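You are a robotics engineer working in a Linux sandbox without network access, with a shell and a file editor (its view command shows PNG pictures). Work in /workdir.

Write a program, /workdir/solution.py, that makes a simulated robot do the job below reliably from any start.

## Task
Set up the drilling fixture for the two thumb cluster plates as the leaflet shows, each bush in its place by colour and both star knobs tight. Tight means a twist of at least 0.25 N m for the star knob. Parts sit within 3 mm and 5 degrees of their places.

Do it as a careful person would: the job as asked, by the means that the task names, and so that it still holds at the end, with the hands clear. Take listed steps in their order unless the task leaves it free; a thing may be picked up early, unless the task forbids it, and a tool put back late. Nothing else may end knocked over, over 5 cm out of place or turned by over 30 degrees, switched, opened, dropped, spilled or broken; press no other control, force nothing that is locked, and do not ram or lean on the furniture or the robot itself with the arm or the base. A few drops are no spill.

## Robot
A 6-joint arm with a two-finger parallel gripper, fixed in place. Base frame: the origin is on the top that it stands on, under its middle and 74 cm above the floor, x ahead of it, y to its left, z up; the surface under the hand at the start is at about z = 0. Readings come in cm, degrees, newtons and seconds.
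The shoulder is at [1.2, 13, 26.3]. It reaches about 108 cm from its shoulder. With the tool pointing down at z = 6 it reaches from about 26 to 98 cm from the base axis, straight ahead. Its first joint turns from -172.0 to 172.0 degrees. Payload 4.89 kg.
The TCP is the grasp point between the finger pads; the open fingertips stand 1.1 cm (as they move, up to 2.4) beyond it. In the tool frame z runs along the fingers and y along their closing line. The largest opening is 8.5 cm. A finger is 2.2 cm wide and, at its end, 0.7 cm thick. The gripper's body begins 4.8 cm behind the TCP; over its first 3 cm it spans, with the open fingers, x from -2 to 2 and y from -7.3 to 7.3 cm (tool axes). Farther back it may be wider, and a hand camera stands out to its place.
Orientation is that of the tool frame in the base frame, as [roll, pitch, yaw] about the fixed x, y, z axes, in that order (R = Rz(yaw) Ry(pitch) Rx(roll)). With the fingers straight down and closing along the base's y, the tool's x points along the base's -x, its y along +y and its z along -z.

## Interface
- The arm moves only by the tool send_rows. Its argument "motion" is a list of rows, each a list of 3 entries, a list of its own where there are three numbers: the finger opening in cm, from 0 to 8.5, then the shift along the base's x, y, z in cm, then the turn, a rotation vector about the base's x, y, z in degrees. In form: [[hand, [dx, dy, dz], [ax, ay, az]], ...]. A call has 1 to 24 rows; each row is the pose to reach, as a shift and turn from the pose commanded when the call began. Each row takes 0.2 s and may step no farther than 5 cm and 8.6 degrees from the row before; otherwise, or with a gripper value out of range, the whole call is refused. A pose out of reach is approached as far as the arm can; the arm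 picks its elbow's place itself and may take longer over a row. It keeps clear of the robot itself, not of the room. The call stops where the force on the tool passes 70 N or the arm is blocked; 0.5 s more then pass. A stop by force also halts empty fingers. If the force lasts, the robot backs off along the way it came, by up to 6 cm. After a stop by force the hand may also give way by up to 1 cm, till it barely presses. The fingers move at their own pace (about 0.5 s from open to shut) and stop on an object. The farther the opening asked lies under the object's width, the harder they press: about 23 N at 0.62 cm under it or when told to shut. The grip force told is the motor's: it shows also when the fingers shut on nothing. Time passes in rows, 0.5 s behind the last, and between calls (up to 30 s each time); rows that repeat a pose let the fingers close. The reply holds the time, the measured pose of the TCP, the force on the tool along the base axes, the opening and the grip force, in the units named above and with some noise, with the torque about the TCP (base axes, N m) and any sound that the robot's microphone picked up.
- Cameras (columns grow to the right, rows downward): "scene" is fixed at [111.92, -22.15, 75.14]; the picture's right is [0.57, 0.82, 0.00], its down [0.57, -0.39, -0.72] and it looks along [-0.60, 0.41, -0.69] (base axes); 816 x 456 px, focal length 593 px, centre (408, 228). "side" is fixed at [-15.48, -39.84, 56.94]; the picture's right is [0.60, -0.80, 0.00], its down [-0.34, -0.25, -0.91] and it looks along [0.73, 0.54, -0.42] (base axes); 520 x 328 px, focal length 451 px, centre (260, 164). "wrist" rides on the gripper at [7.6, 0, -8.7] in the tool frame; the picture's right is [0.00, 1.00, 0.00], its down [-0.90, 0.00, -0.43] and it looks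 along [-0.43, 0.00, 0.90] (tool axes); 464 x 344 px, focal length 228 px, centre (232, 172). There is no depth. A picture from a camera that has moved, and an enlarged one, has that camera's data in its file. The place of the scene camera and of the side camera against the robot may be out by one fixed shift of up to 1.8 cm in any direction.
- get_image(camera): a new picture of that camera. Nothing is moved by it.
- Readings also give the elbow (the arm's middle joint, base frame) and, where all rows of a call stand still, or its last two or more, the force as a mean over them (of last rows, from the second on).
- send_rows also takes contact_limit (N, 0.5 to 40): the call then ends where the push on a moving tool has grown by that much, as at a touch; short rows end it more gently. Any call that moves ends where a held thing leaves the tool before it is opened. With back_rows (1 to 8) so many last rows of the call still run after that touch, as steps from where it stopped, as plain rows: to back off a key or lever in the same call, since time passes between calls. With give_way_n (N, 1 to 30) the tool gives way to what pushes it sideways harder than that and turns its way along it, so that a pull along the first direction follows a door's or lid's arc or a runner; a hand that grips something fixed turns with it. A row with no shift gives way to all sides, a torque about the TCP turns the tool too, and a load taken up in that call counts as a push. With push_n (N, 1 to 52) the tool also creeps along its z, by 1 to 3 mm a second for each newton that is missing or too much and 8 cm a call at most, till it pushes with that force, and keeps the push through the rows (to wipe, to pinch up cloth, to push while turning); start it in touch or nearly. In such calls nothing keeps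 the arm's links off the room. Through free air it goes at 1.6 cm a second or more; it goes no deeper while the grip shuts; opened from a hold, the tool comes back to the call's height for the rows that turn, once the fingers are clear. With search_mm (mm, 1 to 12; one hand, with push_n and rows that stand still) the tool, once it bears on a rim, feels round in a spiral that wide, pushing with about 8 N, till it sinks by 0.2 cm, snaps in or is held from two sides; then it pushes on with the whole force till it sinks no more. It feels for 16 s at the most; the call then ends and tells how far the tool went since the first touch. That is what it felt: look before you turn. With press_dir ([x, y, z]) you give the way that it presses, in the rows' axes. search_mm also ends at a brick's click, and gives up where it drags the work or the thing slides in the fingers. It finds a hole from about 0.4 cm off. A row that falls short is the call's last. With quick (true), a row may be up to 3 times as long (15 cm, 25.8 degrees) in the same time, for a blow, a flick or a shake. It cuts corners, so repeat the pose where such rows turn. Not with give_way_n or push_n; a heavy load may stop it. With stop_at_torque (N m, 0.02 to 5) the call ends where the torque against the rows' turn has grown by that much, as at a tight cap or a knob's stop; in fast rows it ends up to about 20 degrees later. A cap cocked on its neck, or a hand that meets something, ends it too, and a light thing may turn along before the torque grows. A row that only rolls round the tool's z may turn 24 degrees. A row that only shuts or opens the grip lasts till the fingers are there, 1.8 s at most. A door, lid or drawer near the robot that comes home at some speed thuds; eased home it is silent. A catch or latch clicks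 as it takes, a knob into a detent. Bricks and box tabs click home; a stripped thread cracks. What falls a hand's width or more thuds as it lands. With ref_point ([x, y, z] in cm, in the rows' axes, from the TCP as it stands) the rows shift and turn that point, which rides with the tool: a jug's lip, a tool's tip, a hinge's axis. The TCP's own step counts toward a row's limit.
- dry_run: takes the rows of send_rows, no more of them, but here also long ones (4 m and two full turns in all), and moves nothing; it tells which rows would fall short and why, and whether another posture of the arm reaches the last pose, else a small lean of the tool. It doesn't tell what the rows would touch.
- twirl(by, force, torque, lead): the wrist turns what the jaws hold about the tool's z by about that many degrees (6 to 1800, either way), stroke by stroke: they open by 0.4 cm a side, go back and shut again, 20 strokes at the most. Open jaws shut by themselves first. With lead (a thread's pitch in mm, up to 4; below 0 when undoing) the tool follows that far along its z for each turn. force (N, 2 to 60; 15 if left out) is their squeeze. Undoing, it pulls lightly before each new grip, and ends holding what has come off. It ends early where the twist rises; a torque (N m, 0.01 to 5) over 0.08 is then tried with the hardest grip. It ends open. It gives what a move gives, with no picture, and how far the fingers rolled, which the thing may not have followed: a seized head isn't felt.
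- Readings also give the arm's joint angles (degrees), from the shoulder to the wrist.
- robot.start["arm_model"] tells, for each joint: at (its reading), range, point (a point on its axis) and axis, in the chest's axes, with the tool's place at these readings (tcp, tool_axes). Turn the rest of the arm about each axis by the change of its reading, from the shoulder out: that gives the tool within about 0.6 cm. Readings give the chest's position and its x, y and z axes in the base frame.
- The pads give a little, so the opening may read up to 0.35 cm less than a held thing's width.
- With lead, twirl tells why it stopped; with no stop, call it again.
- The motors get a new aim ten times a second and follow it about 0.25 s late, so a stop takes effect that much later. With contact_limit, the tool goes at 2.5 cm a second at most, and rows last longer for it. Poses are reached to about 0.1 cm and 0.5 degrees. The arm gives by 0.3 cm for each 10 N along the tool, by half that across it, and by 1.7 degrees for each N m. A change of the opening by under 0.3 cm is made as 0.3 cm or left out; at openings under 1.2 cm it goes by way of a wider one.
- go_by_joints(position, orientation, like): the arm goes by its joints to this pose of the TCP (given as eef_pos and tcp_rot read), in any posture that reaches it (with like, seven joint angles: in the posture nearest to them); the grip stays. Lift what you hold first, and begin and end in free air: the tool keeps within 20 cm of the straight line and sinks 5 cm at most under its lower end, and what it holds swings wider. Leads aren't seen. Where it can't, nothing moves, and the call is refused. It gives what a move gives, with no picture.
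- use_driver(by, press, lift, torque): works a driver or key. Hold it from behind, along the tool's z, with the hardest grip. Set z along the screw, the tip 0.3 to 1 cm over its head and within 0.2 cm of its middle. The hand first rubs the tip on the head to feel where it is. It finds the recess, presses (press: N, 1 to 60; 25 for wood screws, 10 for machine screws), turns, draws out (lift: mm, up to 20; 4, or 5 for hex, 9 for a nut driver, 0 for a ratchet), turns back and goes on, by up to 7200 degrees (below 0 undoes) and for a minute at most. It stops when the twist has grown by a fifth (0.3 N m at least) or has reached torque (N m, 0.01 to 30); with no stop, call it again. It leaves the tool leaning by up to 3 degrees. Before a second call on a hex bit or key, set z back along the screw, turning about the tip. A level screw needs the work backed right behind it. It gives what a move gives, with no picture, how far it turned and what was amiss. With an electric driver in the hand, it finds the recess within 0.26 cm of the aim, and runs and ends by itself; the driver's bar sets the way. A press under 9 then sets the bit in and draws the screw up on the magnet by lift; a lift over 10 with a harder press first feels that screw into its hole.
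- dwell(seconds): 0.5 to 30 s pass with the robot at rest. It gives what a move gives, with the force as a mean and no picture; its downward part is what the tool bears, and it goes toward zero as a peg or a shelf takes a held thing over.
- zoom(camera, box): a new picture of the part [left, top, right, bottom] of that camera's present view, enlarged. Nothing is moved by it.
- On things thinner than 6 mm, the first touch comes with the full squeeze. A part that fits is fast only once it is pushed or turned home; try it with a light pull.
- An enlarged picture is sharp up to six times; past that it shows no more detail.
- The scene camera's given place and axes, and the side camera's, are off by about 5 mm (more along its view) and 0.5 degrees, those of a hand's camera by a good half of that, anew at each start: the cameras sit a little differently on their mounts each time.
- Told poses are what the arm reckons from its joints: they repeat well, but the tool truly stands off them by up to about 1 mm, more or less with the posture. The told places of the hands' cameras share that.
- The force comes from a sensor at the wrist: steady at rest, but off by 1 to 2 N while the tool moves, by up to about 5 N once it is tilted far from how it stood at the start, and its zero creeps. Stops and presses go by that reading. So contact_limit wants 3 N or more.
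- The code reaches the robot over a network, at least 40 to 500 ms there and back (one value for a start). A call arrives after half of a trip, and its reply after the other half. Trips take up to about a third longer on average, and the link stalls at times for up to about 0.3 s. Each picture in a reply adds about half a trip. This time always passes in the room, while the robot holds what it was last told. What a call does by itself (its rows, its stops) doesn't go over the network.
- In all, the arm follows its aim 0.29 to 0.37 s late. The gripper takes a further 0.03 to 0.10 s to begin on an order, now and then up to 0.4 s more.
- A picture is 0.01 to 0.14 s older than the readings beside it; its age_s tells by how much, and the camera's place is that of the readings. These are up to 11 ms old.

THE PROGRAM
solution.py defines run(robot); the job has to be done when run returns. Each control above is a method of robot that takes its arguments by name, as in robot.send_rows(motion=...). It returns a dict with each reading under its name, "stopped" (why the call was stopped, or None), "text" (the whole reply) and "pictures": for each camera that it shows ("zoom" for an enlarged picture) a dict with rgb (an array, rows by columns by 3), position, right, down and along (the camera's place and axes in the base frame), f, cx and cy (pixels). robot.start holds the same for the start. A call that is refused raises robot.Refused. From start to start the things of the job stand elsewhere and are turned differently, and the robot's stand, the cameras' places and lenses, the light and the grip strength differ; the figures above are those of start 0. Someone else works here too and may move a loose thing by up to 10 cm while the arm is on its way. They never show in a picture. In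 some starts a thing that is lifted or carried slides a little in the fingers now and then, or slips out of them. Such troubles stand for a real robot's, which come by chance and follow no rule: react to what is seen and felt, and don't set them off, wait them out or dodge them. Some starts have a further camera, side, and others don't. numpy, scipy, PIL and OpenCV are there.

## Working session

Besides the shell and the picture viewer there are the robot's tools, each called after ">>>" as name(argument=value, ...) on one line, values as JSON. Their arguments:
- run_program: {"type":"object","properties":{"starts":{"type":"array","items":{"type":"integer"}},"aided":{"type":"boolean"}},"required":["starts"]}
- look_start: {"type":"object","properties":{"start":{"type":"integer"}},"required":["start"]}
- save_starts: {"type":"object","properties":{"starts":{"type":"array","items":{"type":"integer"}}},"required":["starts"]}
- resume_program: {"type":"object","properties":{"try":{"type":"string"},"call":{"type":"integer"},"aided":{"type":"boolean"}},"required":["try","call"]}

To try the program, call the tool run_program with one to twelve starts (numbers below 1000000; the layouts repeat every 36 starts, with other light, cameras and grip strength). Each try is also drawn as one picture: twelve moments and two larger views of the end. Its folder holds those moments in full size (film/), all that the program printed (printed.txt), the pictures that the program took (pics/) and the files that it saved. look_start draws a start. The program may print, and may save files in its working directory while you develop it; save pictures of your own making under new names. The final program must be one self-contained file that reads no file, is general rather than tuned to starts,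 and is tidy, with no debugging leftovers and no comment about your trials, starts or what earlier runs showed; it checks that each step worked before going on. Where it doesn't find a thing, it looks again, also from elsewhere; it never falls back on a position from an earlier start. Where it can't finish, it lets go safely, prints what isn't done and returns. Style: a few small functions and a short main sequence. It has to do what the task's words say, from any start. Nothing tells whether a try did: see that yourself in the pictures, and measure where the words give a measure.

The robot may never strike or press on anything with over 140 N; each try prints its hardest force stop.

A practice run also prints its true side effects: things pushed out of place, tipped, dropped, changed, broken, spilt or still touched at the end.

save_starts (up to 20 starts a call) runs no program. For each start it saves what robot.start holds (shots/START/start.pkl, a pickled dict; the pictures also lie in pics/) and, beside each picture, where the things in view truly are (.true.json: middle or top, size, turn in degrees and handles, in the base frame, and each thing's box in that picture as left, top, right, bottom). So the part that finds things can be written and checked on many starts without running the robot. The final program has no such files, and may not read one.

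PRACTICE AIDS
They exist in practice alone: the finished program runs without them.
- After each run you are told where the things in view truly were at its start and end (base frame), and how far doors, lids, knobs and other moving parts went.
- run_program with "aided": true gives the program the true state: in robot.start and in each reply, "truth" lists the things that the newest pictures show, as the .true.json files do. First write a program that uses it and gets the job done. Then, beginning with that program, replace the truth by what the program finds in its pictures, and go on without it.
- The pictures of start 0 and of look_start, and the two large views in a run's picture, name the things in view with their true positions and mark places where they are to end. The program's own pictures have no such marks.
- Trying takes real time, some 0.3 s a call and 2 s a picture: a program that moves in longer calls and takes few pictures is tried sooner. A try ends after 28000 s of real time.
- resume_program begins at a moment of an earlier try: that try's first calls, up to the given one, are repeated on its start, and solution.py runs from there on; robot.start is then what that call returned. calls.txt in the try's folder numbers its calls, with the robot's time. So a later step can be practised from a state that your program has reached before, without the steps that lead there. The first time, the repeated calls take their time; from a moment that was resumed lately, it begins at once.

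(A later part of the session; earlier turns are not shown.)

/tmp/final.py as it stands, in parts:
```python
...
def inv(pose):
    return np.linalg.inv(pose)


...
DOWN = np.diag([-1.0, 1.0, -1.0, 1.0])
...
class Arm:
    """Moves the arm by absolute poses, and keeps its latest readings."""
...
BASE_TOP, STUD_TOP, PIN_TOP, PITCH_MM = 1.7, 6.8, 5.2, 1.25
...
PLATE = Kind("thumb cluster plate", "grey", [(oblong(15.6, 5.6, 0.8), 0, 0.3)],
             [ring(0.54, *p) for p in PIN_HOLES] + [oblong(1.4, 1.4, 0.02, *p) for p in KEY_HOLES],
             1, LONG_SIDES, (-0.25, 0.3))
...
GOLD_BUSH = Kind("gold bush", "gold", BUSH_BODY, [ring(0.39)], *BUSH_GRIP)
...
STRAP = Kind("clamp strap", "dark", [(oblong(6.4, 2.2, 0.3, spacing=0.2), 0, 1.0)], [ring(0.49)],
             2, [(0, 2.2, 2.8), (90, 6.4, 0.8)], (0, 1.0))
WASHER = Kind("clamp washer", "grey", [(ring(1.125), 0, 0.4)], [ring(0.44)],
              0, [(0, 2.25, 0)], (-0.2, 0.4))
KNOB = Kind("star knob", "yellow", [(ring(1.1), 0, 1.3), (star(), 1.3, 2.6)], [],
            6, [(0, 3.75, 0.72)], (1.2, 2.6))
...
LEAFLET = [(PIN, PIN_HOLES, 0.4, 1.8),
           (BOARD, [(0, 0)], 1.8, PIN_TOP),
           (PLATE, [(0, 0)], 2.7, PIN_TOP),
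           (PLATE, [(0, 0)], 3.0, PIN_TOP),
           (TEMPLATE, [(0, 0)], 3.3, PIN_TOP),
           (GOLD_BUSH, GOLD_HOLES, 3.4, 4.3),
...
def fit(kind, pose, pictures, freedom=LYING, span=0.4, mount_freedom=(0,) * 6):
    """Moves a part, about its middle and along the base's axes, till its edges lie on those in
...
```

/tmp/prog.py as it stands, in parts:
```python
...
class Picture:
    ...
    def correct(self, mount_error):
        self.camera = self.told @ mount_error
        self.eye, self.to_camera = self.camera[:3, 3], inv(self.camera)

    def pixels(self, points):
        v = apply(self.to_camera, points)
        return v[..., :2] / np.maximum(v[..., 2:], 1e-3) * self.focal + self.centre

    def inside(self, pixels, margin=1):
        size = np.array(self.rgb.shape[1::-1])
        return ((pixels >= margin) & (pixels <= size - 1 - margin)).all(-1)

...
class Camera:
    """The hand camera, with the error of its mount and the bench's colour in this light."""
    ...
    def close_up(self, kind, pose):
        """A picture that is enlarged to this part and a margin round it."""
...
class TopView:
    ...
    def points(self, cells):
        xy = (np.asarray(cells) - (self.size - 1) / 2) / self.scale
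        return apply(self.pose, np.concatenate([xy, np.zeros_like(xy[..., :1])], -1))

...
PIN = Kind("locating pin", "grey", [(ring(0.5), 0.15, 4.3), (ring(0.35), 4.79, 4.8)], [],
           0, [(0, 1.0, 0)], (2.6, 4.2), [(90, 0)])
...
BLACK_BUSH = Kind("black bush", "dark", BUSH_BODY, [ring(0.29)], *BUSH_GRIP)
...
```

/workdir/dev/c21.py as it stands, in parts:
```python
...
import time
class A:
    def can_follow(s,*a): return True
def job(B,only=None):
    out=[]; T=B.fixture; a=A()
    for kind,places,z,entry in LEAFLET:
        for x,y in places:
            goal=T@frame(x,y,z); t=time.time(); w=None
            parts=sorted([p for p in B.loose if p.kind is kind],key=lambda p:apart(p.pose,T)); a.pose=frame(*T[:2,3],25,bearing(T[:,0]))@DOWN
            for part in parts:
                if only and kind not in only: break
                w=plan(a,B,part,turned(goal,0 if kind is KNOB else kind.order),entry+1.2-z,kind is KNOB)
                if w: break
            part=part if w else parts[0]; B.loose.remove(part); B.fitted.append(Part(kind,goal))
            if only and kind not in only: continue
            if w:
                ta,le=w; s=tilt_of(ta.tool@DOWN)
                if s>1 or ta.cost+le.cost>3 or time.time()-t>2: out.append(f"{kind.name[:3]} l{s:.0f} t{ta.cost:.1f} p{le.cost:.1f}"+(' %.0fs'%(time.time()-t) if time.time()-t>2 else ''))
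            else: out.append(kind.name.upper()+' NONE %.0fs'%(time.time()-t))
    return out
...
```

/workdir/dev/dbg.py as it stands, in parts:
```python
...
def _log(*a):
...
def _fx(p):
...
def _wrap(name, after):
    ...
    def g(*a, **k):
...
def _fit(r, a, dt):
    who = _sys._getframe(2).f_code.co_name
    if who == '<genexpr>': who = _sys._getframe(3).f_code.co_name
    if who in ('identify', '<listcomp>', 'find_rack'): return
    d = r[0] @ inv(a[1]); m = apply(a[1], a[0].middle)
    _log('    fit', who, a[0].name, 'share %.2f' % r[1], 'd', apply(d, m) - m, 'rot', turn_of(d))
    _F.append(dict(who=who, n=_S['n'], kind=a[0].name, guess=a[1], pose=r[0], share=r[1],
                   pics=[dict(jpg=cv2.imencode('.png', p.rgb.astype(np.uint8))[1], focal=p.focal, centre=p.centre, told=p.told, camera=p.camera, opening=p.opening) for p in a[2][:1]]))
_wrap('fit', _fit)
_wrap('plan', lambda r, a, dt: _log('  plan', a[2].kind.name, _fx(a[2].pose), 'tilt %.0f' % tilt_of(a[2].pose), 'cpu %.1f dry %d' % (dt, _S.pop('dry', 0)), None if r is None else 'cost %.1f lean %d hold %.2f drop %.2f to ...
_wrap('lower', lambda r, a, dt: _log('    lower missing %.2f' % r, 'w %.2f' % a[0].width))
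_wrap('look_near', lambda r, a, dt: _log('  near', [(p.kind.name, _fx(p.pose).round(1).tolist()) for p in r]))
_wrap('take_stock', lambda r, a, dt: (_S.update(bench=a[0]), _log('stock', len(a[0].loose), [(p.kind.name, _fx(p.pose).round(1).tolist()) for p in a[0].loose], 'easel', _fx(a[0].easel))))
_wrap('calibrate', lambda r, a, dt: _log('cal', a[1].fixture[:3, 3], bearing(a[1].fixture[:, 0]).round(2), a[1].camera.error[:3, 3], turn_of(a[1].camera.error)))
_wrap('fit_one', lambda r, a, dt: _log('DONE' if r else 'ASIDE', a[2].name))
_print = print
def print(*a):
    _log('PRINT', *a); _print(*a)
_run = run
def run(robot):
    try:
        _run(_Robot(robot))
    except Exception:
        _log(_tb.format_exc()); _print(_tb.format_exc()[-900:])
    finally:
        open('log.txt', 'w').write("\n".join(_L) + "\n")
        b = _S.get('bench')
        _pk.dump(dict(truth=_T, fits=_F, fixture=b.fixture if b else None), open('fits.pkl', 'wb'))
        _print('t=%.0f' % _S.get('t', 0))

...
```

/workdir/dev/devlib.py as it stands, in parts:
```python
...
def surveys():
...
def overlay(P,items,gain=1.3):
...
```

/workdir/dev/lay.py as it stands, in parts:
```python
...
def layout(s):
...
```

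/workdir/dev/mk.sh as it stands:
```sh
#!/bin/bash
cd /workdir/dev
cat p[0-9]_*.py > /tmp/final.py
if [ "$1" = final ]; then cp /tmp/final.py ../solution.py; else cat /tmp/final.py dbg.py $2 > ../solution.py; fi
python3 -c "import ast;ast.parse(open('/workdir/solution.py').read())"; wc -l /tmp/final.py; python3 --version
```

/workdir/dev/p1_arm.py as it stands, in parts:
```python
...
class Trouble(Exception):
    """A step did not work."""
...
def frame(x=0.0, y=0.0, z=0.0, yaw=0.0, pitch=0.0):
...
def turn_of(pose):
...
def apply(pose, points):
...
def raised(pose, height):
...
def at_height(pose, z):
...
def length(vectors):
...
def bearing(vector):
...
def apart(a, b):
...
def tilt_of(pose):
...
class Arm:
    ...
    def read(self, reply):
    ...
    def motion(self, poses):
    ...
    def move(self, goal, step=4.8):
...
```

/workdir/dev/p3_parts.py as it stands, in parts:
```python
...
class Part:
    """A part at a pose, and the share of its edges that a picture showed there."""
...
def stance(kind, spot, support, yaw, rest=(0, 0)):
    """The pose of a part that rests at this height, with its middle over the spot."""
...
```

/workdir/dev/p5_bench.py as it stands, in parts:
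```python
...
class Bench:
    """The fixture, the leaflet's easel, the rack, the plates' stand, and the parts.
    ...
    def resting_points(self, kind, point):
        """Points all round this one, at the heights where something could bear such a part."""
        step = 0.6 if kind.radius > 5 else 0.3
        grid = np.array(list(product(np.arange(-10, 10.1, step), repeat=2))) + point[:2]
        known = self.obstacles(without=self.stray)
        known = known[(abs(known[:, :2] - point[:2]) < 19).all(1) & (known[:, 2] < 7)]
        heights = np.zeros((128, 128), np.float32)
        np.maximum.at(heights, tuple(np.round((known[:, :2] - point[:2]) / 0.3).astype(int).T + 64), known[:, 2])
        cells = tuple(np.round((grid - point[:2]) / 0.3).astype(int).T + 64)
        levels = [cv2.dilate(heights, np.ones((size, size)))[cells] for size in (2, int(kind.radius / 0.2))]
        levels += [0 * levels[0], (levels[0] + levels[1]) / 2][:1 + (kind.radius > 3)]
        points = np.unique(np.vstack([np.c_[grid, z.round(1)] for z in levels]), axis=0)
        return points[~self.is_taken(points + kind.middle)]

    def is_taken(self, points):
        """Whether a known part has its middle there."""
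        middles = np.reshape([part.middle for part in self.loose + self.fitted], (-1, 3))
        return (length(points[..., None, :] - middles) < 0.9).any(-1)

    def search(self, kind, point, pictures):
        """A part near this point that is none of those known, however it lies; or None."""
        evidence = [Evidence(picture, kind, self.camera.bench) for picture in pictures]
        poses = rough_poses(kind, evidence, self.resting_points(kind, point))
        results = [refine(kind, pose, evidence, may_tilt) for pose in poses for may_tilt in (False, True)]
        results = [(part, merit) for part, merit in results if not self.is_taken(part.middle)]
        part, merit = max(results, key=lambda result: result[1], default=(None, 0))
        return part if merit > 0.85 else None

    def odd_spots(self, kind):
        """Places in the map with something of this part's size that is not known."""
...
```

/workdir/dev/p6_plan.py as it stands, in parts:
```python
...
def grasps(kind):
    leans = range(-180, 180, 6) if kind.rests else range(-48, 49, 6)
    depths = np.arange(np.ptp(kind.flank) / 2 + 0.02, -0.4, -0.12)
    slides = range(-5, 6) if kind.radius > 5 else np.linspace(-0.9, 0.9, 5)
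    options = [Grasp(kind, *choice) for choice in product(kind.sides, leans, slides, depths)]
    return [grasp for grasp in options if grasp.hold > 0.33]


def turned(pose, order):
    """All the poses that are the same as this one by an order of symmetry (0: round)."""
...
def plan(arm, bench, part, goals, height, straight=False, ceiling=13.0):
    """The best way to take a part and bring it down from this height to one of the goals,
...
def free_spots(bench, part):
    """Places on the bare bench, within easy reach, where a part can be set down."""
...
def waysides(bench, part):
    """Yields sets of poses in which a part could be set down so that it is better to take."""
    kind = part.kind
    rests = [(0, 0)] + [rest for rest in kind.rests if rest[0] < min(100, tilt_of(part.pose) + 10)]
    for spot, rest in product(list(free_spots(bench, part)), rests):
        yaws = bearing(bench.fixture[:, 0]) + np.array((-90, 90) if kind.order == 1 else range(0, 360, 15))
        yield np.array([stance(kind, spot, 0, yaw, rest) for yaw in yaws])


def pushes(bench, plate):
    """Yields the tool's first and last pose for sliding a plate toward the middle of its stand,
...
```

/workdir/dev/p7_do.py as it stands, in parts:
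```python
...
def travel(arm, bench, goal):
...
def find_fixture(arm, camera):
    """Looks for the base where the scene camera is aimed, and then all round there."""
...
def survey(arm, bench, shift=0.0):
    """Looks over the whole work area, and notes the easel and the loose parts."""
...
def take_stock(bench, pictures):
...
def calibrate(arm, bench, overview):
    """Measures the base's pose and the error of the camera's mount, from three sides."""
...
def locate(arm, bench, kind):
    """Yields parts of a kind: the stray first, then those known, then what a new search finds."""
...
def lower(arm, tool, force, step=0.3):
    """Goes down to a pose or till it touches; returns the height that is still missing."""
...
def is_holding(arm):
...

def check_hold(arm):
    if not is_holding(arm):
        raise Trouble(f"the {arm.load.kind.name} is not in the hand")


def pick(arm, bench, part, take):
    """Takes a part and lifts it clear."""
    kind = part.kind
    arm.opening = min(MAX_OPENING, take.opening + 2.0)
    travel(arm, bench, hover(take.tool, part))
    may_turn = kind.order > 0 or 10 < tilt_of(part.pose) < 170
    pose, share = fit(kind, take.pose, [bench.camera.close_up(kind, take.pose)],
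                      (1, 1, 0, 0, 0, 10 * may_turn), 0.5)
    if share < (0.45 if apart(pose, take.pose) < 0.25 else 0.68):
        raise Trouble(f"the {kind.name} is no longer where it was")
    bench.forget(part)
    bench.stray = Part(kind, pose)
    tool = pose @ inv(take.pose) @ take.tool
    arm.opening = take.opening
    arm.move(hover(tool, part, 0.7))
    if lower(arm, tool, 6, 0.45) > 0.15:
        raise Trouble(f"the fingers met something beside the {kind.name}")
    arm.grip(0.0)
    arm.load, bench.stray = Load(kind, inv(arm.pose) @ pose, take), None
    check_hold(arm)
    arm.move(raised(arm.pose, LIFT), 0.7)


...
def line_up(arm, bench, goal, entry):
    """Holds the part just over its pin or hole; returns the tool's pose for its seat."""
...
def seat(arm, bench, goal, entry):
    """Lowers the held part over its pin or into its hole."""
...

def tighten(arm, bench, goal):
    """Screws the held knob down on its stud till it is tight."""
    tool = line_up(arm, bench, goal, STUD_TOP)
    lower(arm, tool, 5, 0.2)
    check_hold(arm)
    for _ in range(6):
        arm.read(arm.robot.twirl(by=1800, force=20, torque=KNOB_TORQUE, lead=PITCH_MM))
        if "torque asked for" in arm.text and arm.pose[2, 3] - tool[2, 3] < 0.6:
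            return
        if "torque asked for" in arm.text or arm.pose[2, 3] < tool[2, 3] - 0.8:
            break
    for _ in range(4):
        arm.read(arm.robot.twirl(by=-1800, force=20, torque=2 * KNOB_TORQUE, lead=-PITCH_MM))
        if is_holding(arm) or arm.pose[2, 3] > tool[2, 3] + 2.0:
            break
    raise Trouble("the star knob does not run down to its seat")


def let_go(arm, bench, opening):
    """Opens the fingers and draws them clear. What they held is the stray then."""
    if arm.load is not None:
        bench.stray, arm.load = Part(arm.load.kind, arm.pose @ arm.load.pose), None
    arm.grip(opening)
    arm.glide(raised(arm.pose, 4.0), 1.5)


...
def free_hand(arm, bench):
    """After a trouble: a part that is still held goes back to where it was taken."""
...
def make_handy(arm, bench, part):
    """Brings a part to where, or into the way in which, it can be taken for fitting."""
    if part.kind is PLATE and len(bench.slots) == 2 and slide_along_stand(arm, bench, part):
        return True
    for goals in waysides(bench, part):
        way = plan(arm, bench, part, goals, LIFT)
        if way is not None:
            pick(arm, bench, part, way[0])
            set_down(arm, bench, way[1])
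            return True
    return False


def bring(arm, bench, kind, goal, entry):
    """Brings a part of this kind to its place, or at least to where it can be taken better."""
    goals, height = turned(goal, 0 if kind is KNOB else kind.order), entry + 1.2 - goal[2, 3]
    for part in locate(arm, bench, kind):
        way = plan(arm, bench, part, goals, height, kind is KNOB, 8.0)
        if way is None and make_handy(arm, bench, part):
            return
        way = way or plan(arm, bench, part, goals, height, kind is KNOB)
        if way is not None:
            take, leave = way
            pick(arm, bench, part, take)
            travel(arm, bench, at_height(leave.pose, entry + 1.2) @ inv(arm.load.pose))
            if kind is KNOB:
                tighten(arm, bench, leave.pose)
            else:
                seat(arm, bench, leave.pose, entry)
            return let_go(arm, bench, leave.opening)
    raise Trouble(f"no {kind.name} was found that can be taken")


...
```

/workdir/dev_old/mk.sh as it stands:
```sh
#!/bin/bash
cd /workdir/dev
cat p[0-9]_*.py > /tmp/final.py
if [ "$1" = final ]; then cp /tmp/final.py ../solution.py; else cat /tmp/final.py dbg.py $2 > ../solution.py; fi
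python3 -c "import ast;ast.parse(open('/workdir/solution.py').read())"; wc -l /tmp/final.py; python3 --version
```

```bash
cd /workdir/dev; python3 - <<'EOF'
s=open('p7_do.py').read()
s=s.replace('''def pick(arm, bench, part, take):
    """Takes a part and lifts it clear."""
''','''def take_hold(arm, bench, part, take):
''').replace('''    check_hold(arm)
    arm.move(raised(arm.pose, LIFT), 0.7)
''','''    check_hold(arm)


def lift(arm):
    arm.move(raised(arm.pose, LIFT), 0.7)
    check_hold(arm)
''')
s=s.replace('''            pick(arm, bench, part, way[0])
''','''            take_hold(arm, bench, part, way[0])
            lift(arm)
''')
a=s.index('def tighten('); b=s.index('def let_go(')
s=s[:a]+'''def tighten(arm, goal):
    """Screws the knob that is held on its stud down till it is tight, or else takes it off."""
    check_hold(arm)
    seated = (goal @ inv(arm.load.pose))[2, 3]
    for _ in range(6):
        arm.read(arm.robot.twirl(by=1800, force=20, torque=KNOB_TORQUE, lead=PITCH_MM))
        tight = "torque asked for" in arm.text
        if tight and arm.pose[2, 3] < seated + 0.5:
            return
        if tight or arm.pose[2, 3] < seated - 0.8:
            break
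    for _ in range(4):
        if not is_holding(arm):
            arm.read(arm.robot.twirl(by=-1800, force=20, torque=2 * KNOB_TORQUE, lead=-PITCH_MM))
    raise Trouble("the star knob does not run down to its seat")


'''+s[b:]
a=s.index('def bring(')
s=s[:a]+'''def carry_out(arm, bench, part, way, entry):
    """Takes a part and fits it; True if that has shown it to be in its place."""
    take, leave = way
    on_stud = part.kind is KNOB and is_at(part.pose, leave.pose, 1.5)
    take_hold(arm, bench, part, take)
    if not on_stud:
        lift(arm)
        travel(arm, bench, at_height(leave.pose, entry + 1.2) @ inv(arm.load.pose))
    if part.kind is not KNOB:
        seat(arm, bench, leave.pose, entry)
    else:
        if not on_stud:
            lower(arm, line_up(arm, bench, leave.pose, entry), 5, 0.2)
        tighten(arm, leave.pose)
    let_go(arm, bench, leave.opening)
    return part.kind is KNOB


def bring(arm, bench, kind, goal, entry):
    """Brings a part of this kind to its place, or at least to where it is better to take.
    True if it is known to be in its place."""
    goals, height = turned(goal, 0 if kind is KNOB else kind.order), entry + 1.2 - goal[2, 3]
    for part in locate(arm, bench, kind):
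        if kind is not KNOB and any(is_at(part.pose, pose, 0.3) for pose in goals):
            return True
        way = plan(arm, bench, part, goals, height, kind is KNOB, 8.0)
        if way is None and make_handy(arm, bench, part):
            return False
        way = way or plan(arm, bench, part, goals, height, kind is KNOB)
        if way is not None:
            return carry_out(arm, bench, part, way, entry)
    raise Trouble(f"no {kind.name} was found that can be taken")


def is_at(pose, goal, height):
    return (apart(pose, goal) < 0.45 and abs(pose[2, 3] - goal[2, 3]) < height and tilt_of(pose) < 8
            and (length(turn_of(pose @ inv(goal))) < 20 or height > 1))


def is_seen_at(bench, goal):
    """Whether the part that has just left the hand is seen in its place."""
    part = bench.stray
    if part is None or part.kind is KNOB or apart(part.pose, goal) > 0.8:
        return False
    pose, share = fit(part.kind, goal, [bench.camera.close_up(part.kind, goal)])
    return share > (0.72 if part.kind is PLATE else 0.5) and apart(pose, goal) < 0.45
'''
open('p7_do.py','w').write(s)
s=open('p5_bench.py').read()
s=s.replace('''        return points[~self.is_taken(points + kind.middle)]

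    def is_taken(self, points):
        """Whether a known part has its middle there."""
        middles = np.reshape([part.middle for part in self.loose + self.fitted], (-1, 3))
        return (length(points[..., None, :] - middles) < 0.9).any(-1)
''','''        return points[~self.is_taken(kind, points + kind.middle)]

    def is_taken(self, kind, points):
        """Whether a known part of about this size has its middle there."""
        middles = [p.middle for p in self.loose + self.fitted if abs(p.kind.radius / kind.radius - 1) < 0.2]
        return (length(points[..., None, :] - np.reshape(middles, (-1, 3))) < 0.9).any(-1)
''').replace("self.is_taken(part.middle)","self.is_taken(kind, part.middle)")
open('p5_bench.py','w').write(s)
EOF
cat > p9_main.py <<'EOF'


# ---------------------------------------------------------------- the job

def prepare(arm):
    """Finds and measures everything on the bench."""
    camera = Camera(arm)
    bench = Bench(camera, find_fixture(arm, camera))
    overview = survey(arm, bench)
    take_stock(bench, overview)
    calibrate(arm, bench, overview)
    bench.easel, bench.slots = None, []
    take_stock(bench, overview)
    return bench


def do_step(arm, bench, kind, goal, entry):
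    for _ in range(10):
        try:
            done = bring(arm, bench, kind, goal, entry)
        except Trouble as trouble:
            print(f"Trying again: {trouble}.")
            free_hand(arm, bench)
            done = False
        if done or is_seen_at(bench, goal):
            bench.stray = None
            bench.fitted.append(Part(kind, goal))
            return
    raise Trouble(f"the {kind.name} could not be fitted")


def run(robot):
    arm = Arm(robot)
    steps = [(kind, frame(x, y, z), entry) for kind, places, z, entry in LEAFLET for x, y in places]
    try:
        bench = prepare(arm)
        while steps:
            kind, place, entry = steps[0]
            do_step(arm, bench, kind, bench.fixture @ place, entry)
            steps.pop(0)
        arm.move(raised(arm.pose, 15))
    except (Trouble, robot.Refused) as trouble:
        print(f"Stopped: {trouble}. Not fitted: {', '.join(kind.name for kind, _, _ in steps)}.")
EOF
python3 - <<'EOF'
s=open('dbg.py').read()
s=s[:s.index('\n_lih = ')]
s=s.replace("if who in ('identify', '<listcomp>', 'find_rack'): return","if who in ('identify', '<listcomp>', 'find_rack', 'refine'): return")
a=s.index("_wrap('plan'"); b=s.index("_wrap('lower'")
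s=s[:a]+'''_wrap('plan', lambda r, a, dt: _log('  plan', a[2].kind.name, _fx(a[2].pose), 'tilt %.0f' % tilt_of(a[2].pose), 'to', _fx(a[3][0]), '%.0f' % tilt_of(a[3][0]), 'cpu %.1f dry %d' % (dt, _S.pop('dry', 0)), None if r is None else 'slant %.0f/%.0f tool %s take %.1f/%.2f leave %.1f/%.2f' % (tilt_of(r[0].tool @ DOWN), tilt_of(r[1].tool @ DOWN), (inv(r[0].pose) @ r[0].tool)[:3, 3], r[0].cost, r[0].opening, r[1].cost, r[1].opening)))
_wrap('go_to', lambda r, a, dt: (not r or dt > 3) and _log('    go_to', r, _fx(a[2]), 'cpu %.1f' % dt, _S.get('drytext', '')[:150]))
_wrap('slide_along_stand', lambda r, a, dt: _log('  slide', r))
_H = []
def _pic(p): return dict(jpg=cv2.imencode('.png', p.rgb.astype(np.uint8))[1], focal=p.focal, centre=p.centre, told=p.told, camera=p.camera, opening=p.opening)
_search = Bench.search
def _srch(b, kind, point, pictures):
    t = _tm.process_time(); r = _search(b, kind, point, pictures)
    tr = [x for x in _S.get('truth', []) if x['name'].split()[-1] == kind.name.split()[-1]]
    _log('  HUNT', kind.name, 'at', _fx(frame(*point)), 'cpu %.0f' % (_tm.process_time() - t), None if r is None else ('mid', r.middle, 'fx', _fx(frame(*r.middle)), 'tilt %.0f share %.2f' % (tilt_of(r.pose), r.share)), 'truth', [(x['centre'], x['tilt']) for x in tr])
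    _H.append(dict(n=_S['n'], kind=kind.name, point=point, pics=[_pic(p) for p in pictures], colour=b.camera.bench, fixture=b.fixture, easel=b.easel, rack=b.rack, slots=list(b.slots),
                   loose=[(p.kind.name, p.pose) for p in b.loose], fitted=[(p.kind.name, p.pose) for p in b.fitted], truth=tr, found=r and r.pose))
    return r
Bench.search = _srch
'''+s[b:]
s=s.replace("_wrap('fit_one', lambda r, a, dt: _log('DONE' if r else 'ASIDE', a[2].name))","_wrap('do_step', lambda r, a, dt: _log('DONE', a[2].name))")
s=s.replace("[(p.kind.name, _fx(p.pose).round(1).tolist()) for p in r]","[(p.kind.name, _fx(p.pose).round(1).tolist(), round(float(p.share), 2)) for p in r]")
s=s.replace("dict(truth=_T, fits=_F,","dict(truth=_T, fits=_F, hunts=_H,")
s=s.replace("    _log('PRINT', *a); _print(*a)","    _log('PRINT', *a)\n    if not str(a[0]).startswith('Trying'): _print(*a)")
s=s.replace("_print('t=%.0f' % _S.get('t', 0))","_print('t=%.0f retries=%d' % (_S.get('t', 0), sum('Trying' in l for l in _L)))")
open('dbg.py','w').write(s)
open('drop.py','w').write('''
# forced drops, for testing the recovery
import time as _t2
_R = np.random.default_rng(int(_t2.time() * 1000) % 100000)
_lift = lift
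def lift(arm):
    _S['drops'] = _S.get('drops', 0)
    _S['doom'] = int(_R.integers(3, 26)) if _R.random() < (0.55 if _S['drops'] < 1 else 0.2) else None
    _lift(arm)
_send = Arm.send
def _snd(arm, rows, **o):
    d = _S.get('doom')
    if arm.load is None or d is None or o: return _send(arm, rows, **o)
    if d >= len(rows):
        _S['doom'] = d - len(rows); return _send(arm, rows)
    _S['doom'] = None; _S['drops'] += 1
    m = arm.motion(rows[:d + 1] + rows[d:d + 1] * 6)
    for r in m[max(0, d - 1):d + 3]: r[0] = min(8.5, arm.load.take.width + 1.5)
    arm.read(arm.robot.send_rows(motion=m))
    _log('  DROP', arm.load.kind.name, _fx(arm.pose @ arm.load.pose))
    return 'the held thing left the tool'
Arm.send = _snd
_step = do_step
def do_step(arm, bench, kind, goal, entry):
    _S['drops'] = 0
    if kind is KNOB and any(p.kind is KNOB for p in bench.fitted): return
    _step(arm, bench, kind, goal, entry)
''')
s=open('c21.py').read().replace("kind is KNOB)\n","kind is KNOB,8.0)\n").replace("            else: out.append(kind.name.upper()+' NONE %.0fs'%(time.time()-t))","""            else:
                B.fitted.pop(); B.loose.append(part); r=''
                if kind is PLATE: r='push%s'%[round(tilt_of(f@DOWN)) for f,l in pushes(B,part)]
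                for g in waysides(B,part):
                    w=plan(a,B,part,g,2.0)
                    if w:
                        w2=plan(a,B,Part(kind,w[1].pose),turned(goal,0 if kind is KNOB else kind.order),entry+1.2-z,kind is KNOB,8.0)
                        r+=' relay l%.0f/%.0f t%.1f tilt%.0f %s'%(tilt_of(w[0].tool@DOWN),tilt_of(w[1].tool@DOWN),w[0].cost,tilt_of(w[1].pose),'ok' if w2 else 'STUCK'); break
                B.loose.remove(part); B.fitted.append(Part(kind,goal))
                out.append(kind.name.upper()+' '+r+' %.0fs'%(time.time()-t))""").replace("    out=[];","    B.map=type('M',(),dict(classes={'bench':BM},scale=3,points=lambda s,c:apply(B.fixture,np.c_[(c-np.array([134.5,113.5]))/3,0*c[:,0]])))(); B.slots=[p.pose for p in B.loose if p.kind is PLATE]\n    out=[];").replace("class A:","BM=np.zeros((228,270),np.float32); BM[25:165,10:260]=1\nclass A:")
open('c21.py','w').write(s)
EOF
(python3 c21.py 0 1 2 3 4 5 6 7 8 9 > /tmp/a.txt 2>&1 & python3 c21.py 10 11 12 13 14 15 16 17 18 19 > /tmp/b.txt 2>&1; wait); cat /tmp/a.txt /tmp/b.txt
```

```text
0 thu l18 t0.6 p2.3 | thu l6 t0.2 p1.5 | gol l0 t0.0 p0.1 3s | gol l0 t0.0 p0.0 3s | bla l0 t0.0 p0.0 4s | bla l0 t0.0 p1.0 4s
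1 bla l0 t0.0 p1.0 3s
2 thu l24 t0.8 p2.8 | gol l0 t0.0 p0.0 2s | bla l0 t0.0 p0.0 2s | bla l0 t0.0 p1.0 3s
3 thu l6 t0.3 p1.7 | gol l0 t0.0 p0.1 2s | gol l0 t0.0 p0.0 2s | bla l0 t0.0 p0.0 3s | bla l0 t0.0 p1.0 3s
4 cla l12 t0.7 p0.4
5 gol l0 t0.1 p0.0 2s | bla l0 t0.0 p0.0 3s | bla l0 t0.0 p1.0 6s | cla l0 t0.0 p1.1 2s | cla l0 t0.0 p1.1 2s | STAR KNOB  relay l12/12 t0.4 tilt0 ok 1s
6 gol l0 t0.0 p0.1 3s | gol l0 t0.0 p0.1 3s | bla l0 t0.0 p0.0 3s | STAR KNOB  relay l12/12 t0.4 tilt0 ok 1s | STAR KNOB  relay l24/24 t1.4 tilt0 ok 1s
7 gol l0 t0.0 p0.1 2s | gol l0 t0.0 p0.0 2s | bla l0 t0.0 p1.0 3s | STAR KNOB  relay l6/6 t0.2 tilt0 ok 1s
8 thu l12 t0.6 p1.8 | thu l18 t0.7 p2.3 | DRILL TEMPLATE  relay l0/0 t0.0 tilt0 ok 2s | gol l0 t0.0 p0.0 2s | gol l0 t0.0 p0.0 3s | bla l0 t0.2 p0.0 3s | bla l0 t0.1 p1.0 4s
9 thu l48 t1.6 p3.6 | bla l0 t0.3 p1.0 4s
10 thu l6 t0.3 p1.6 | gol l0 t0.0 p0.1 3s | gol l0 t0.0 p0.1 3s | bla l0 t0.0 p0.0 3s | bla l0 t0.0 p1.0 3s
11 gol l0 t0.3 p0.1 3s | bla l0 t0.0 p1.0 2s | STAR KNOB  relay l6/6 t0.2 tilt0 ok 1s
12 thu l12 t0.5 p1.8 | THUMB CLUSTER PLATE push[36, 42, 42, 48, 48] 0s | bla l0 t0.0 p1.0 2s
13 thu l6 t0.3 p1.5 | gol l0 t0.0 p0.1 2s | gol l0 t0.0 p0.0 3s | bla l0 t0.0 p0.0 2s | bla l0 t0.0 p1.0 3s
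14 BLACK BUSH  7s | cla l18 t0.9 p0.6
15 thu l12 t0.4 p1.8 | gol l0 t0.0 p0.0 5s | gol l0 t0.0 p0.0 4s | bla l0 t0.0 p0.0 3s | bla l0 t0.0 p1.0 4s
16 thu l18 t0.7 p2.4 | gol l0 t0.0 p0.1 2s | gol l0 t0.0 p0.0 2s | CLAMP STRAP  relay l12/12 t0.6 tilt0 ok 2s
17 gol l0 t0.3 p0.1 3s | gol l0 t0.2 p0.0 4s | BLACK BUSH  5s | STAR KNOB  relay l6/6 t0.2 tilt0 ok 1s | STAR KNOB  relay l12/12 t0.5 tilt0 ok 1s
18 gol l0 t0.0 p0.0 2s | gol l0 t0.1 p0.0 3s | bla l0 t0.0 p0.0 3s | bla l0 t0.0 p1.0 3s | cla l18 t3.2 p0.7 12s
19 bla l0 t0.0 p0.3 3s | STAR KNOB  relay l6/6 t0.2 tilt0 ok 0s | STAR KNOB  relay l12/12 t0.4 tilt0 ok 0s
```

```bash
cd /workdir/dev; cat > c22.py <<'EOF'
from devlib import *
import time
E=pickle.load(open('cal.pkl','rb'))
class A:
    def can_follow(s,*a): return True
ims=[]
for D in surveys():
    if D['name'] not in ('14','17'): continue
    T,M=E[D['name']]
    for l in D['log']: l['P'].correct(M)
    t=time.time(); B=Bench(type('C',(),{})(),T); take_stock(B,D['S']); print('stock %.0fs'%(time.time()-t),[(p.kind.name[:8],round(tilt_of(p.pose)),round(p.share,2)) for p in B.loose], B.odd_spots(PIN))
    a=A(); a.pose=frame(*T[:2,3],25,bearing(T[:,0]))@DOWN
    part=max([p for p in B.loose if p.kind is BLACK_BUSH],key=lambda p:tilt_of(p.pose))
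    print(D['name'],part.middle,tilt_of(part.pose),part.pose[:3,2],'in rack frame',apply(inv(B.rack),part.middle),(inv(B.rack)@part.pose)[:3,2])
    for g in waysides(B,part):
        t=time.time(); w=plan(a,B,part,g,2.0); print('  ',round(tilt_of(g[0])),w and ('%.0f/%.0f'%(tilt_of(w[0].tool@DOWN),tilt_of(w[1].tool@DOWN)),w[0].cost,w[1].cost,w[0].tool[2,1].round(2)),'%.0fs'%(time.time()-t))
    P=min([l['P'] for l in D['log']],key=lambda P:length(P.eye-part.middle)+1e3*(not P.inside(P.pixels(part.middle),30))); c=P.pixels(part.middle).astype(int)
    for it in ([],[(BLACK_BUSH,part.pose,(255,0,0))]): ims.append(cv2.resize(overlay(P,it)[max(0,c[1]-45):,max(0,c[0]-45):][:90,:90],(300,300),interpolation=cv2.INTER_CUBIC))
cv2.imwrite('/tmp/d.png',np.hstack(ims)[...,::-1])
EOF
python3 c22.py
```

```text
stock 5s [('drill te', 0, np.float64(0.87)), ('backing ', 0, np.float64(1.0)), ('thumb cl', 0, np.float64(0.87)), ('thumb cl', 0, np.float64(0.96)), ('star kno', 0, np.float64(0.75)), ('star kno', 0, np.float64(0.84)), ('clamp st', 0, np.float64(0.73)), ('clamp st', 0, np.float64(0.98)), ('gold bus', 0, np.float64(0.93)), ('gold bus', 0, np.float64(0.75)), ('black bu', 63, np.float64(0.9)), ('black bu', 0, np.float64(0.88)), ('clamp wa', 0, np.float64(1.0)), ('clamp wa', 0, np.float64(0.92)), ('locating', 0, 1.0), ('locating', 0, 1.0)] []
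17 [95.51 20.68  0.88] 63.0 [0.89 0.   0.45] in rack frame [ 9.54 -1.9   0.88] [ 0.89 -0.01  0.45]
   0 None 0s
   63 ('3/3', np.float64(0.11502635679558859), np.float64(0.12119756718150543), np.float64(0.0)) 0s
   0 None 0s
   63 ('3/3', np.float64(0.11502635679558859), np.float64(0.10709765339507919), np.float64(0.0)) 0s
   0 None 0s
   63 ('3/3', np.float64(0.11502635679558859), np.float64(0.10907967678559767), np.float64(0.0)) 0s
stock 3s [('drill te', 0, np.float64(0.99)), ('backing ', 0, np.float64(1.0)), ('thumb cl', 0, np.float64(0.98)), ('thumb cl', 0, np.float64(0.98)), ('star kno', 0, np.float64(0.88)), ('star kno', 0, np.float64(0.92)), ('clamp st', 0, np.float64(0.87)), ('clamp st', 0, np.float64(0.92)), ('gold bus', 0, np.float64(0.87)), ('gold bus', 0, np.float64(0.76)), ('black bu', 0, np.float64(0.83)), ('black bu', 63, np.float64(0.75)), ('clamp wa', 0, np.float64(1.0)), ('clamp wa', 0, np.float64(1.0)), ('locating', 0, 1.0), ('locating', 0, 1.0)] []
14 [90.54 15.63  0.88] 63.0 [ 0.89 -0.07  0.45] in rack frame [ 9.53 -2.03  0.88] [ 0.89 -0.08  0.45]
   0 None 0s
   63 ('3/3', np.float64(0.1201315677235948), np.float64(0.11059526453990673), np.float64(0.0)) 0s
   0 None 0s
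   63 ('3/3', np.float64(0.1201315677235948), np.float64(0.11043361674586609), np.float64(0.0)) 0s
   0 None 0s
   63 ('3/3', np.float64(0.1201315677235948), np.float64(0.11444204329140086), np.float64(0.0)) 0s
```

View /tmp/d.png

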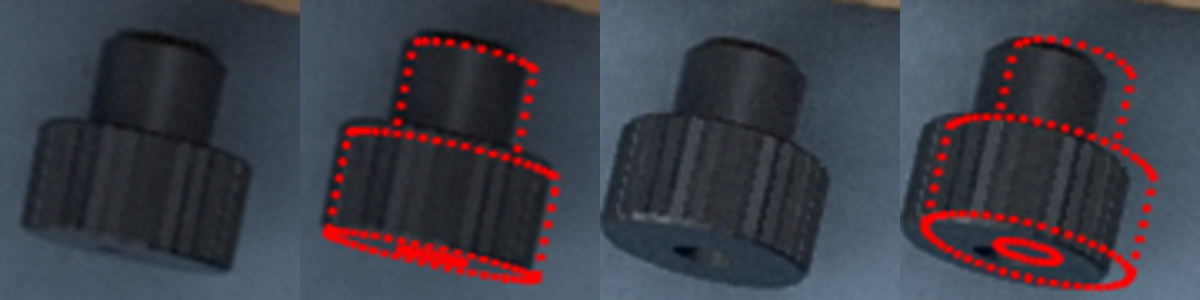

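```bash
cd /workdir/dev; cat > c23.py <<'EOF'
from c21 import *
def prep(s,upto):
    B=layout(s); T=B.fixture
    B.map=type('M',(),dict(classes={'bench':BM},scale=3,points=lambda s,c:apply(B.fixture,np.c_[(c-np.array([134.5,113.5]))/3,0*c[:,0]])))(); B.slots=[p.pose for p in B.loose if p.kind is PLATE]
    for kind,places,z,entry in LEAFLET:
        for x,y in places:
            B.loose.remove([p for p in B.loose if p.kind is kind][0])
            if kind is upto: return B,T@frame(x,y,z),entry
            B.fitted.append(Part(kind,T@frame(x,y,z)))
for kind in [[PIN,GOLD_BUSH],[STRAP,KNOB,WASHER,PLATE]][int(sys.argv[1])]:
  for rest in kind.rests or [(0,0)]:
    out=[]
    for (s,spot,z,yaw) in ((0,(8,-18),0,0),(1,(20,-16),0,170),(3,(-5,-14),0,80),(7,(9.3,3.3),1.8,0)):
        B,goal,entry=prep(s,kind); T=B.fixture; a=A(); a.pose=frame(*T[:2,3],25,bearing(T[:,0]))@DOWN
        if z and kind is not PIN: spot,z=(-1,0),4.3
        if z and kind is PLATE: z=5.2
        part=Part(kind,stance(kind,apply(T,(*spot,0)),z,bearing(T[:,0])+yaw,rest)); o=''; t=time.time()
        for k in range(4):
            B.stray=part; G=turned(goal,0 if kind is KNOB else kind.order); h=entry+1.2-goal[2,3]
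            w=plan(a,B,part,G,h,kind is KNOB,8.0)
            f=lambda w:'%.0f/%.0f(%.1f,%.1f)'%(tilt_of(w[0].tool@DOWN),tilt_of(w[1].tool@DOWN),w[0].cost,w[1].cost)
            if w: o+=' GOAL '+f(w); break
            w=next((w for w in (plan(a,B,part,g,2.0) for g in waysides(B,part)) if w),None)
            if not w:
                w=plan(a,B,part,G,h,kind is KNOB); o+=' STUCK' if not w else ' goal '+f(w); break
            part=Part(kind,w[1].pose); o+=' >%.0f '%tilt_of(part.pose)+f(w)
        out.append(o+' %.0fs'%(time.time()-t))
    print(kind.name,rest,' |'.join(out),flush=True)
EOF
(python3 c23.py 0 > /tmp/a.txt 2>&1 & python3 c23.py 1 > /tmp/b.txt 2>&1; wait); cat /tmp/a.txt /tmp/b.txt
```

```text
locating pin (90, 0)  >0 48/42(3.2,2.6) GOAL 0/0(0.0,0.0) 1s | >0 48/42(5.4,1.4) GOAL 0/0(0.0,0.0) 1s | >0 48/42(3.4,2.6) GOAL 0/0(0.0,0.0) 1s | STUCK 8s
gold bush (63, 0)  GOAL 45/18(1.5,1.0) 3s | GOAL 45/18(3.4,0.9) 3s | GOAL 39/24(1.6,1.1) 3s | GOAL 45/18(1.7,1.0) 3s
gold bush (90, 0)  >0 48/42(1.6,3.2) GOAL 0/0(0.0,0.1) 2s | >0 42/48(3.2,2.0) GOAL 0/0(0.0,0.0) 2s | >0 42/48(2.3,4.3) GOAL 0/0(0.0,0.1) 2s | >0 48/42(2.3,3.2) GOAL 0/0(0.0,0.1) 2s
gold bush (180, 0)  STUCK 3s | STUCK 3s | STUCK 3s | STUCK 3s
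clamp strap (90, 90)  >90 0/0(0.6,0.0) >90 0/0(0.0,0.0) >90 0/0(0.0,0.0) >90 0/0(0.0,0.0) 4s | >90 0/0(0.0,0.0) >90 0/0(0.0,0.0) >90 0/0(0.0,0.0) >90 0/0(0.0,0.0) 4s | >90 0/0(0.3,0.0) >90 0/0(0.0,0.0) >90 0/0(0.0,0.0) >90 0/0(0.0,0.0) 4s | >90 0/0(0.6,0.0) >90 0/0(0.0,0.0) >90 0/0(0.0,0.0) >90 0/0(0.0,0.0) 5s
star knob (59, 30)  >0 47/12(1.6,0.4) GOAL 0/0(0.0,0.0) 1s | >0 11/48(0.4,1.6) GOAL 0/0(0.0,0.0) 0s | >0 11/48(0.7,1.6) GOAL 0/0(0.0,0.0) 0s | >0 11/48(0.9,1.6) GOAL 0/0(0.0,0.0) 1s
star knob (90, 30)  >0 48/42(1.6,3.1) GOAL 0/0(0.0,0.0) 0s | >0 42/48(3.1,1.6) GOAL 0/0(0.0,0.0) 0s | >0 42/48(1.8,3.8) GOAL 0/0(0.0,0.0) 0s | >0 48/42(1.9,3.1) GOAL 0/0(0.0,0.0) 0s
star knob (180, 0)  STUCK 2s | STUCK 2s | STUCK 2s | STUCK 2s
clamp washer (0, 0)  GOAL 0/0(1.2,1.1) 4s | GOAL 0/0(1.2,1.1) 4s | GOAL 0/0(1.2,1.1) 4s | STUCK 27s
thumb cluster plate (0, 0)  GOAL 0/0(2.0,1.1) 1s | STUCK 1s | GOAL 0/0(2.2,1.1) 1s | GOAL 0/0(0.0,1.1) 0s
```

```bash
cd /workdir/dev; python3 - <<'EOF'
s=open('p6_plan.py').read()
s=s.replace("depths = np.arange(np.ptp(kind.flank) / 2 + 0.02, -0.4, -0.12)","depths = np.arange(np.ptp(kind.flank) / 2 + 0.02, -1.0 if kind.rests else -0.4, -0.12)")
s=s.replace('''    for spot, rest in product(list(free_spots(bench, part)), rests):''','''    for spot, rest in product(list(free_spots(bench, part)), rests[::-1] if kind is PIN else rests):''')
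open('p6_plan.py','w').write(s)
s=open('p7_do.py').read()
s=s.replace("kind is KNOB, 8.0)","kind is KNOB, {PIN: 13.0, PLATE: 7.0}.get(kind, 8.0))")
open('p7_do.py','w').write(s)
open('short.py','w').write("\nLEAFLET = LEAFLET[:5]\n")
s=open('c23.py').read().replace("kind is KNOB,8.0)","kind is KNOB,13 if kind is PIN else 8.0)").replace("WASHER,PLATE]","]"); open('c23.py','w').write(s)
EOF
(python3 c23.py 0 > /tmp/a.txt 2>&1 & python3 c23.py 1 > /tmp/b.txt 2>&1; wait); cat /tmp/a.txt /tmp/b.txt; ./mk.sh dev short.py
```

```text
locating pin (90, 0)  GOAL 48/42(3.2,2.8) 1s | GOAL 48/42(5.4,1.4) 0s | GOAL 48/42(3.4,2.8) 1s | STUCK 8s
gold bush (63, 0)  GOAL 45/18(1.5,1.0) 3s | GOAL 21/42(1.1,3.6) 3s | GOAL 39/24(1.6,1.1) 3s | GOAL 45/18(1.7,1.0) 3s
gold bush (90, 0)  >0 48/42(1.6,3.2) GOAL 0/0(0.0,0.1) 2s | >0 42/48(3.2,2.0) GOAL 0/0(0.0,0.0) 2s | >0 42/48(2.3,4.3) GOAL 0/0(0.0,0.1) 2s | >0 48/42(2.3,3.2) GOAL 0/0(0.0,0.1) 2s
gold bush (180, 0)  STUCK 3s | STUCK 3s | STUCK 3s | STUCK 4s
clamp strap (90, 90)  >90 0/0(0.6,0.0) >90 0/0(0.0,0.0) >90 0/0(0.0,0.0) >90 0/0(0.0,0.0) 4s | >90 0/0(0.0,0.0) >90 0/0(0.0,0.0) >90 0/0(0.0,0.0) >90 0/0(0.0,0.0) 4s | >90 0/0(0.3,0.0) >90 0/0(0.0,0.0) >90 0/0(0.0,0.0) >90 0/0(0.0,0.0) 4s | >90 0/0(0.6,0.0) >90 0/0(0.0,0.0) >90 0/0(0.0,0.0) >90 0/0(0.0,0.0) 4s
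star knob (59, 30)  >0 47/12(1.6,0.4) GOAL 0/0(0.0,0.0) 1s | >0 11/48(0.4,1.6) GOAL 0/0(0.0,0.0) 0s | >0 11/48(0.7,1.6) GOAL 0/0(0.0,0.0) 0s | >0 11/48(0.9,1.6) GOAL 0/0(0.0,0.0) 1s
star knob (90, 30)  >0 48/42(1.6,3.1) GOAL 0/0(0.0,0.0) 0s | >0 42/48(3.1,1.6) GOAL 0/0(0.0,0.0) 0s | >0 42/48(1.8,3.8) GOAL 0/0(0.0,0.0) 0s | >0 48/42(1.9,3.1) GOAL 0/0(0.0,0.0) 0s
star knob (180, 0)  STUCK 2s | STUCK 2s | STUCK 2s | STUCK 2s
1559 /tmp/final.py
Python 3.13.15
```

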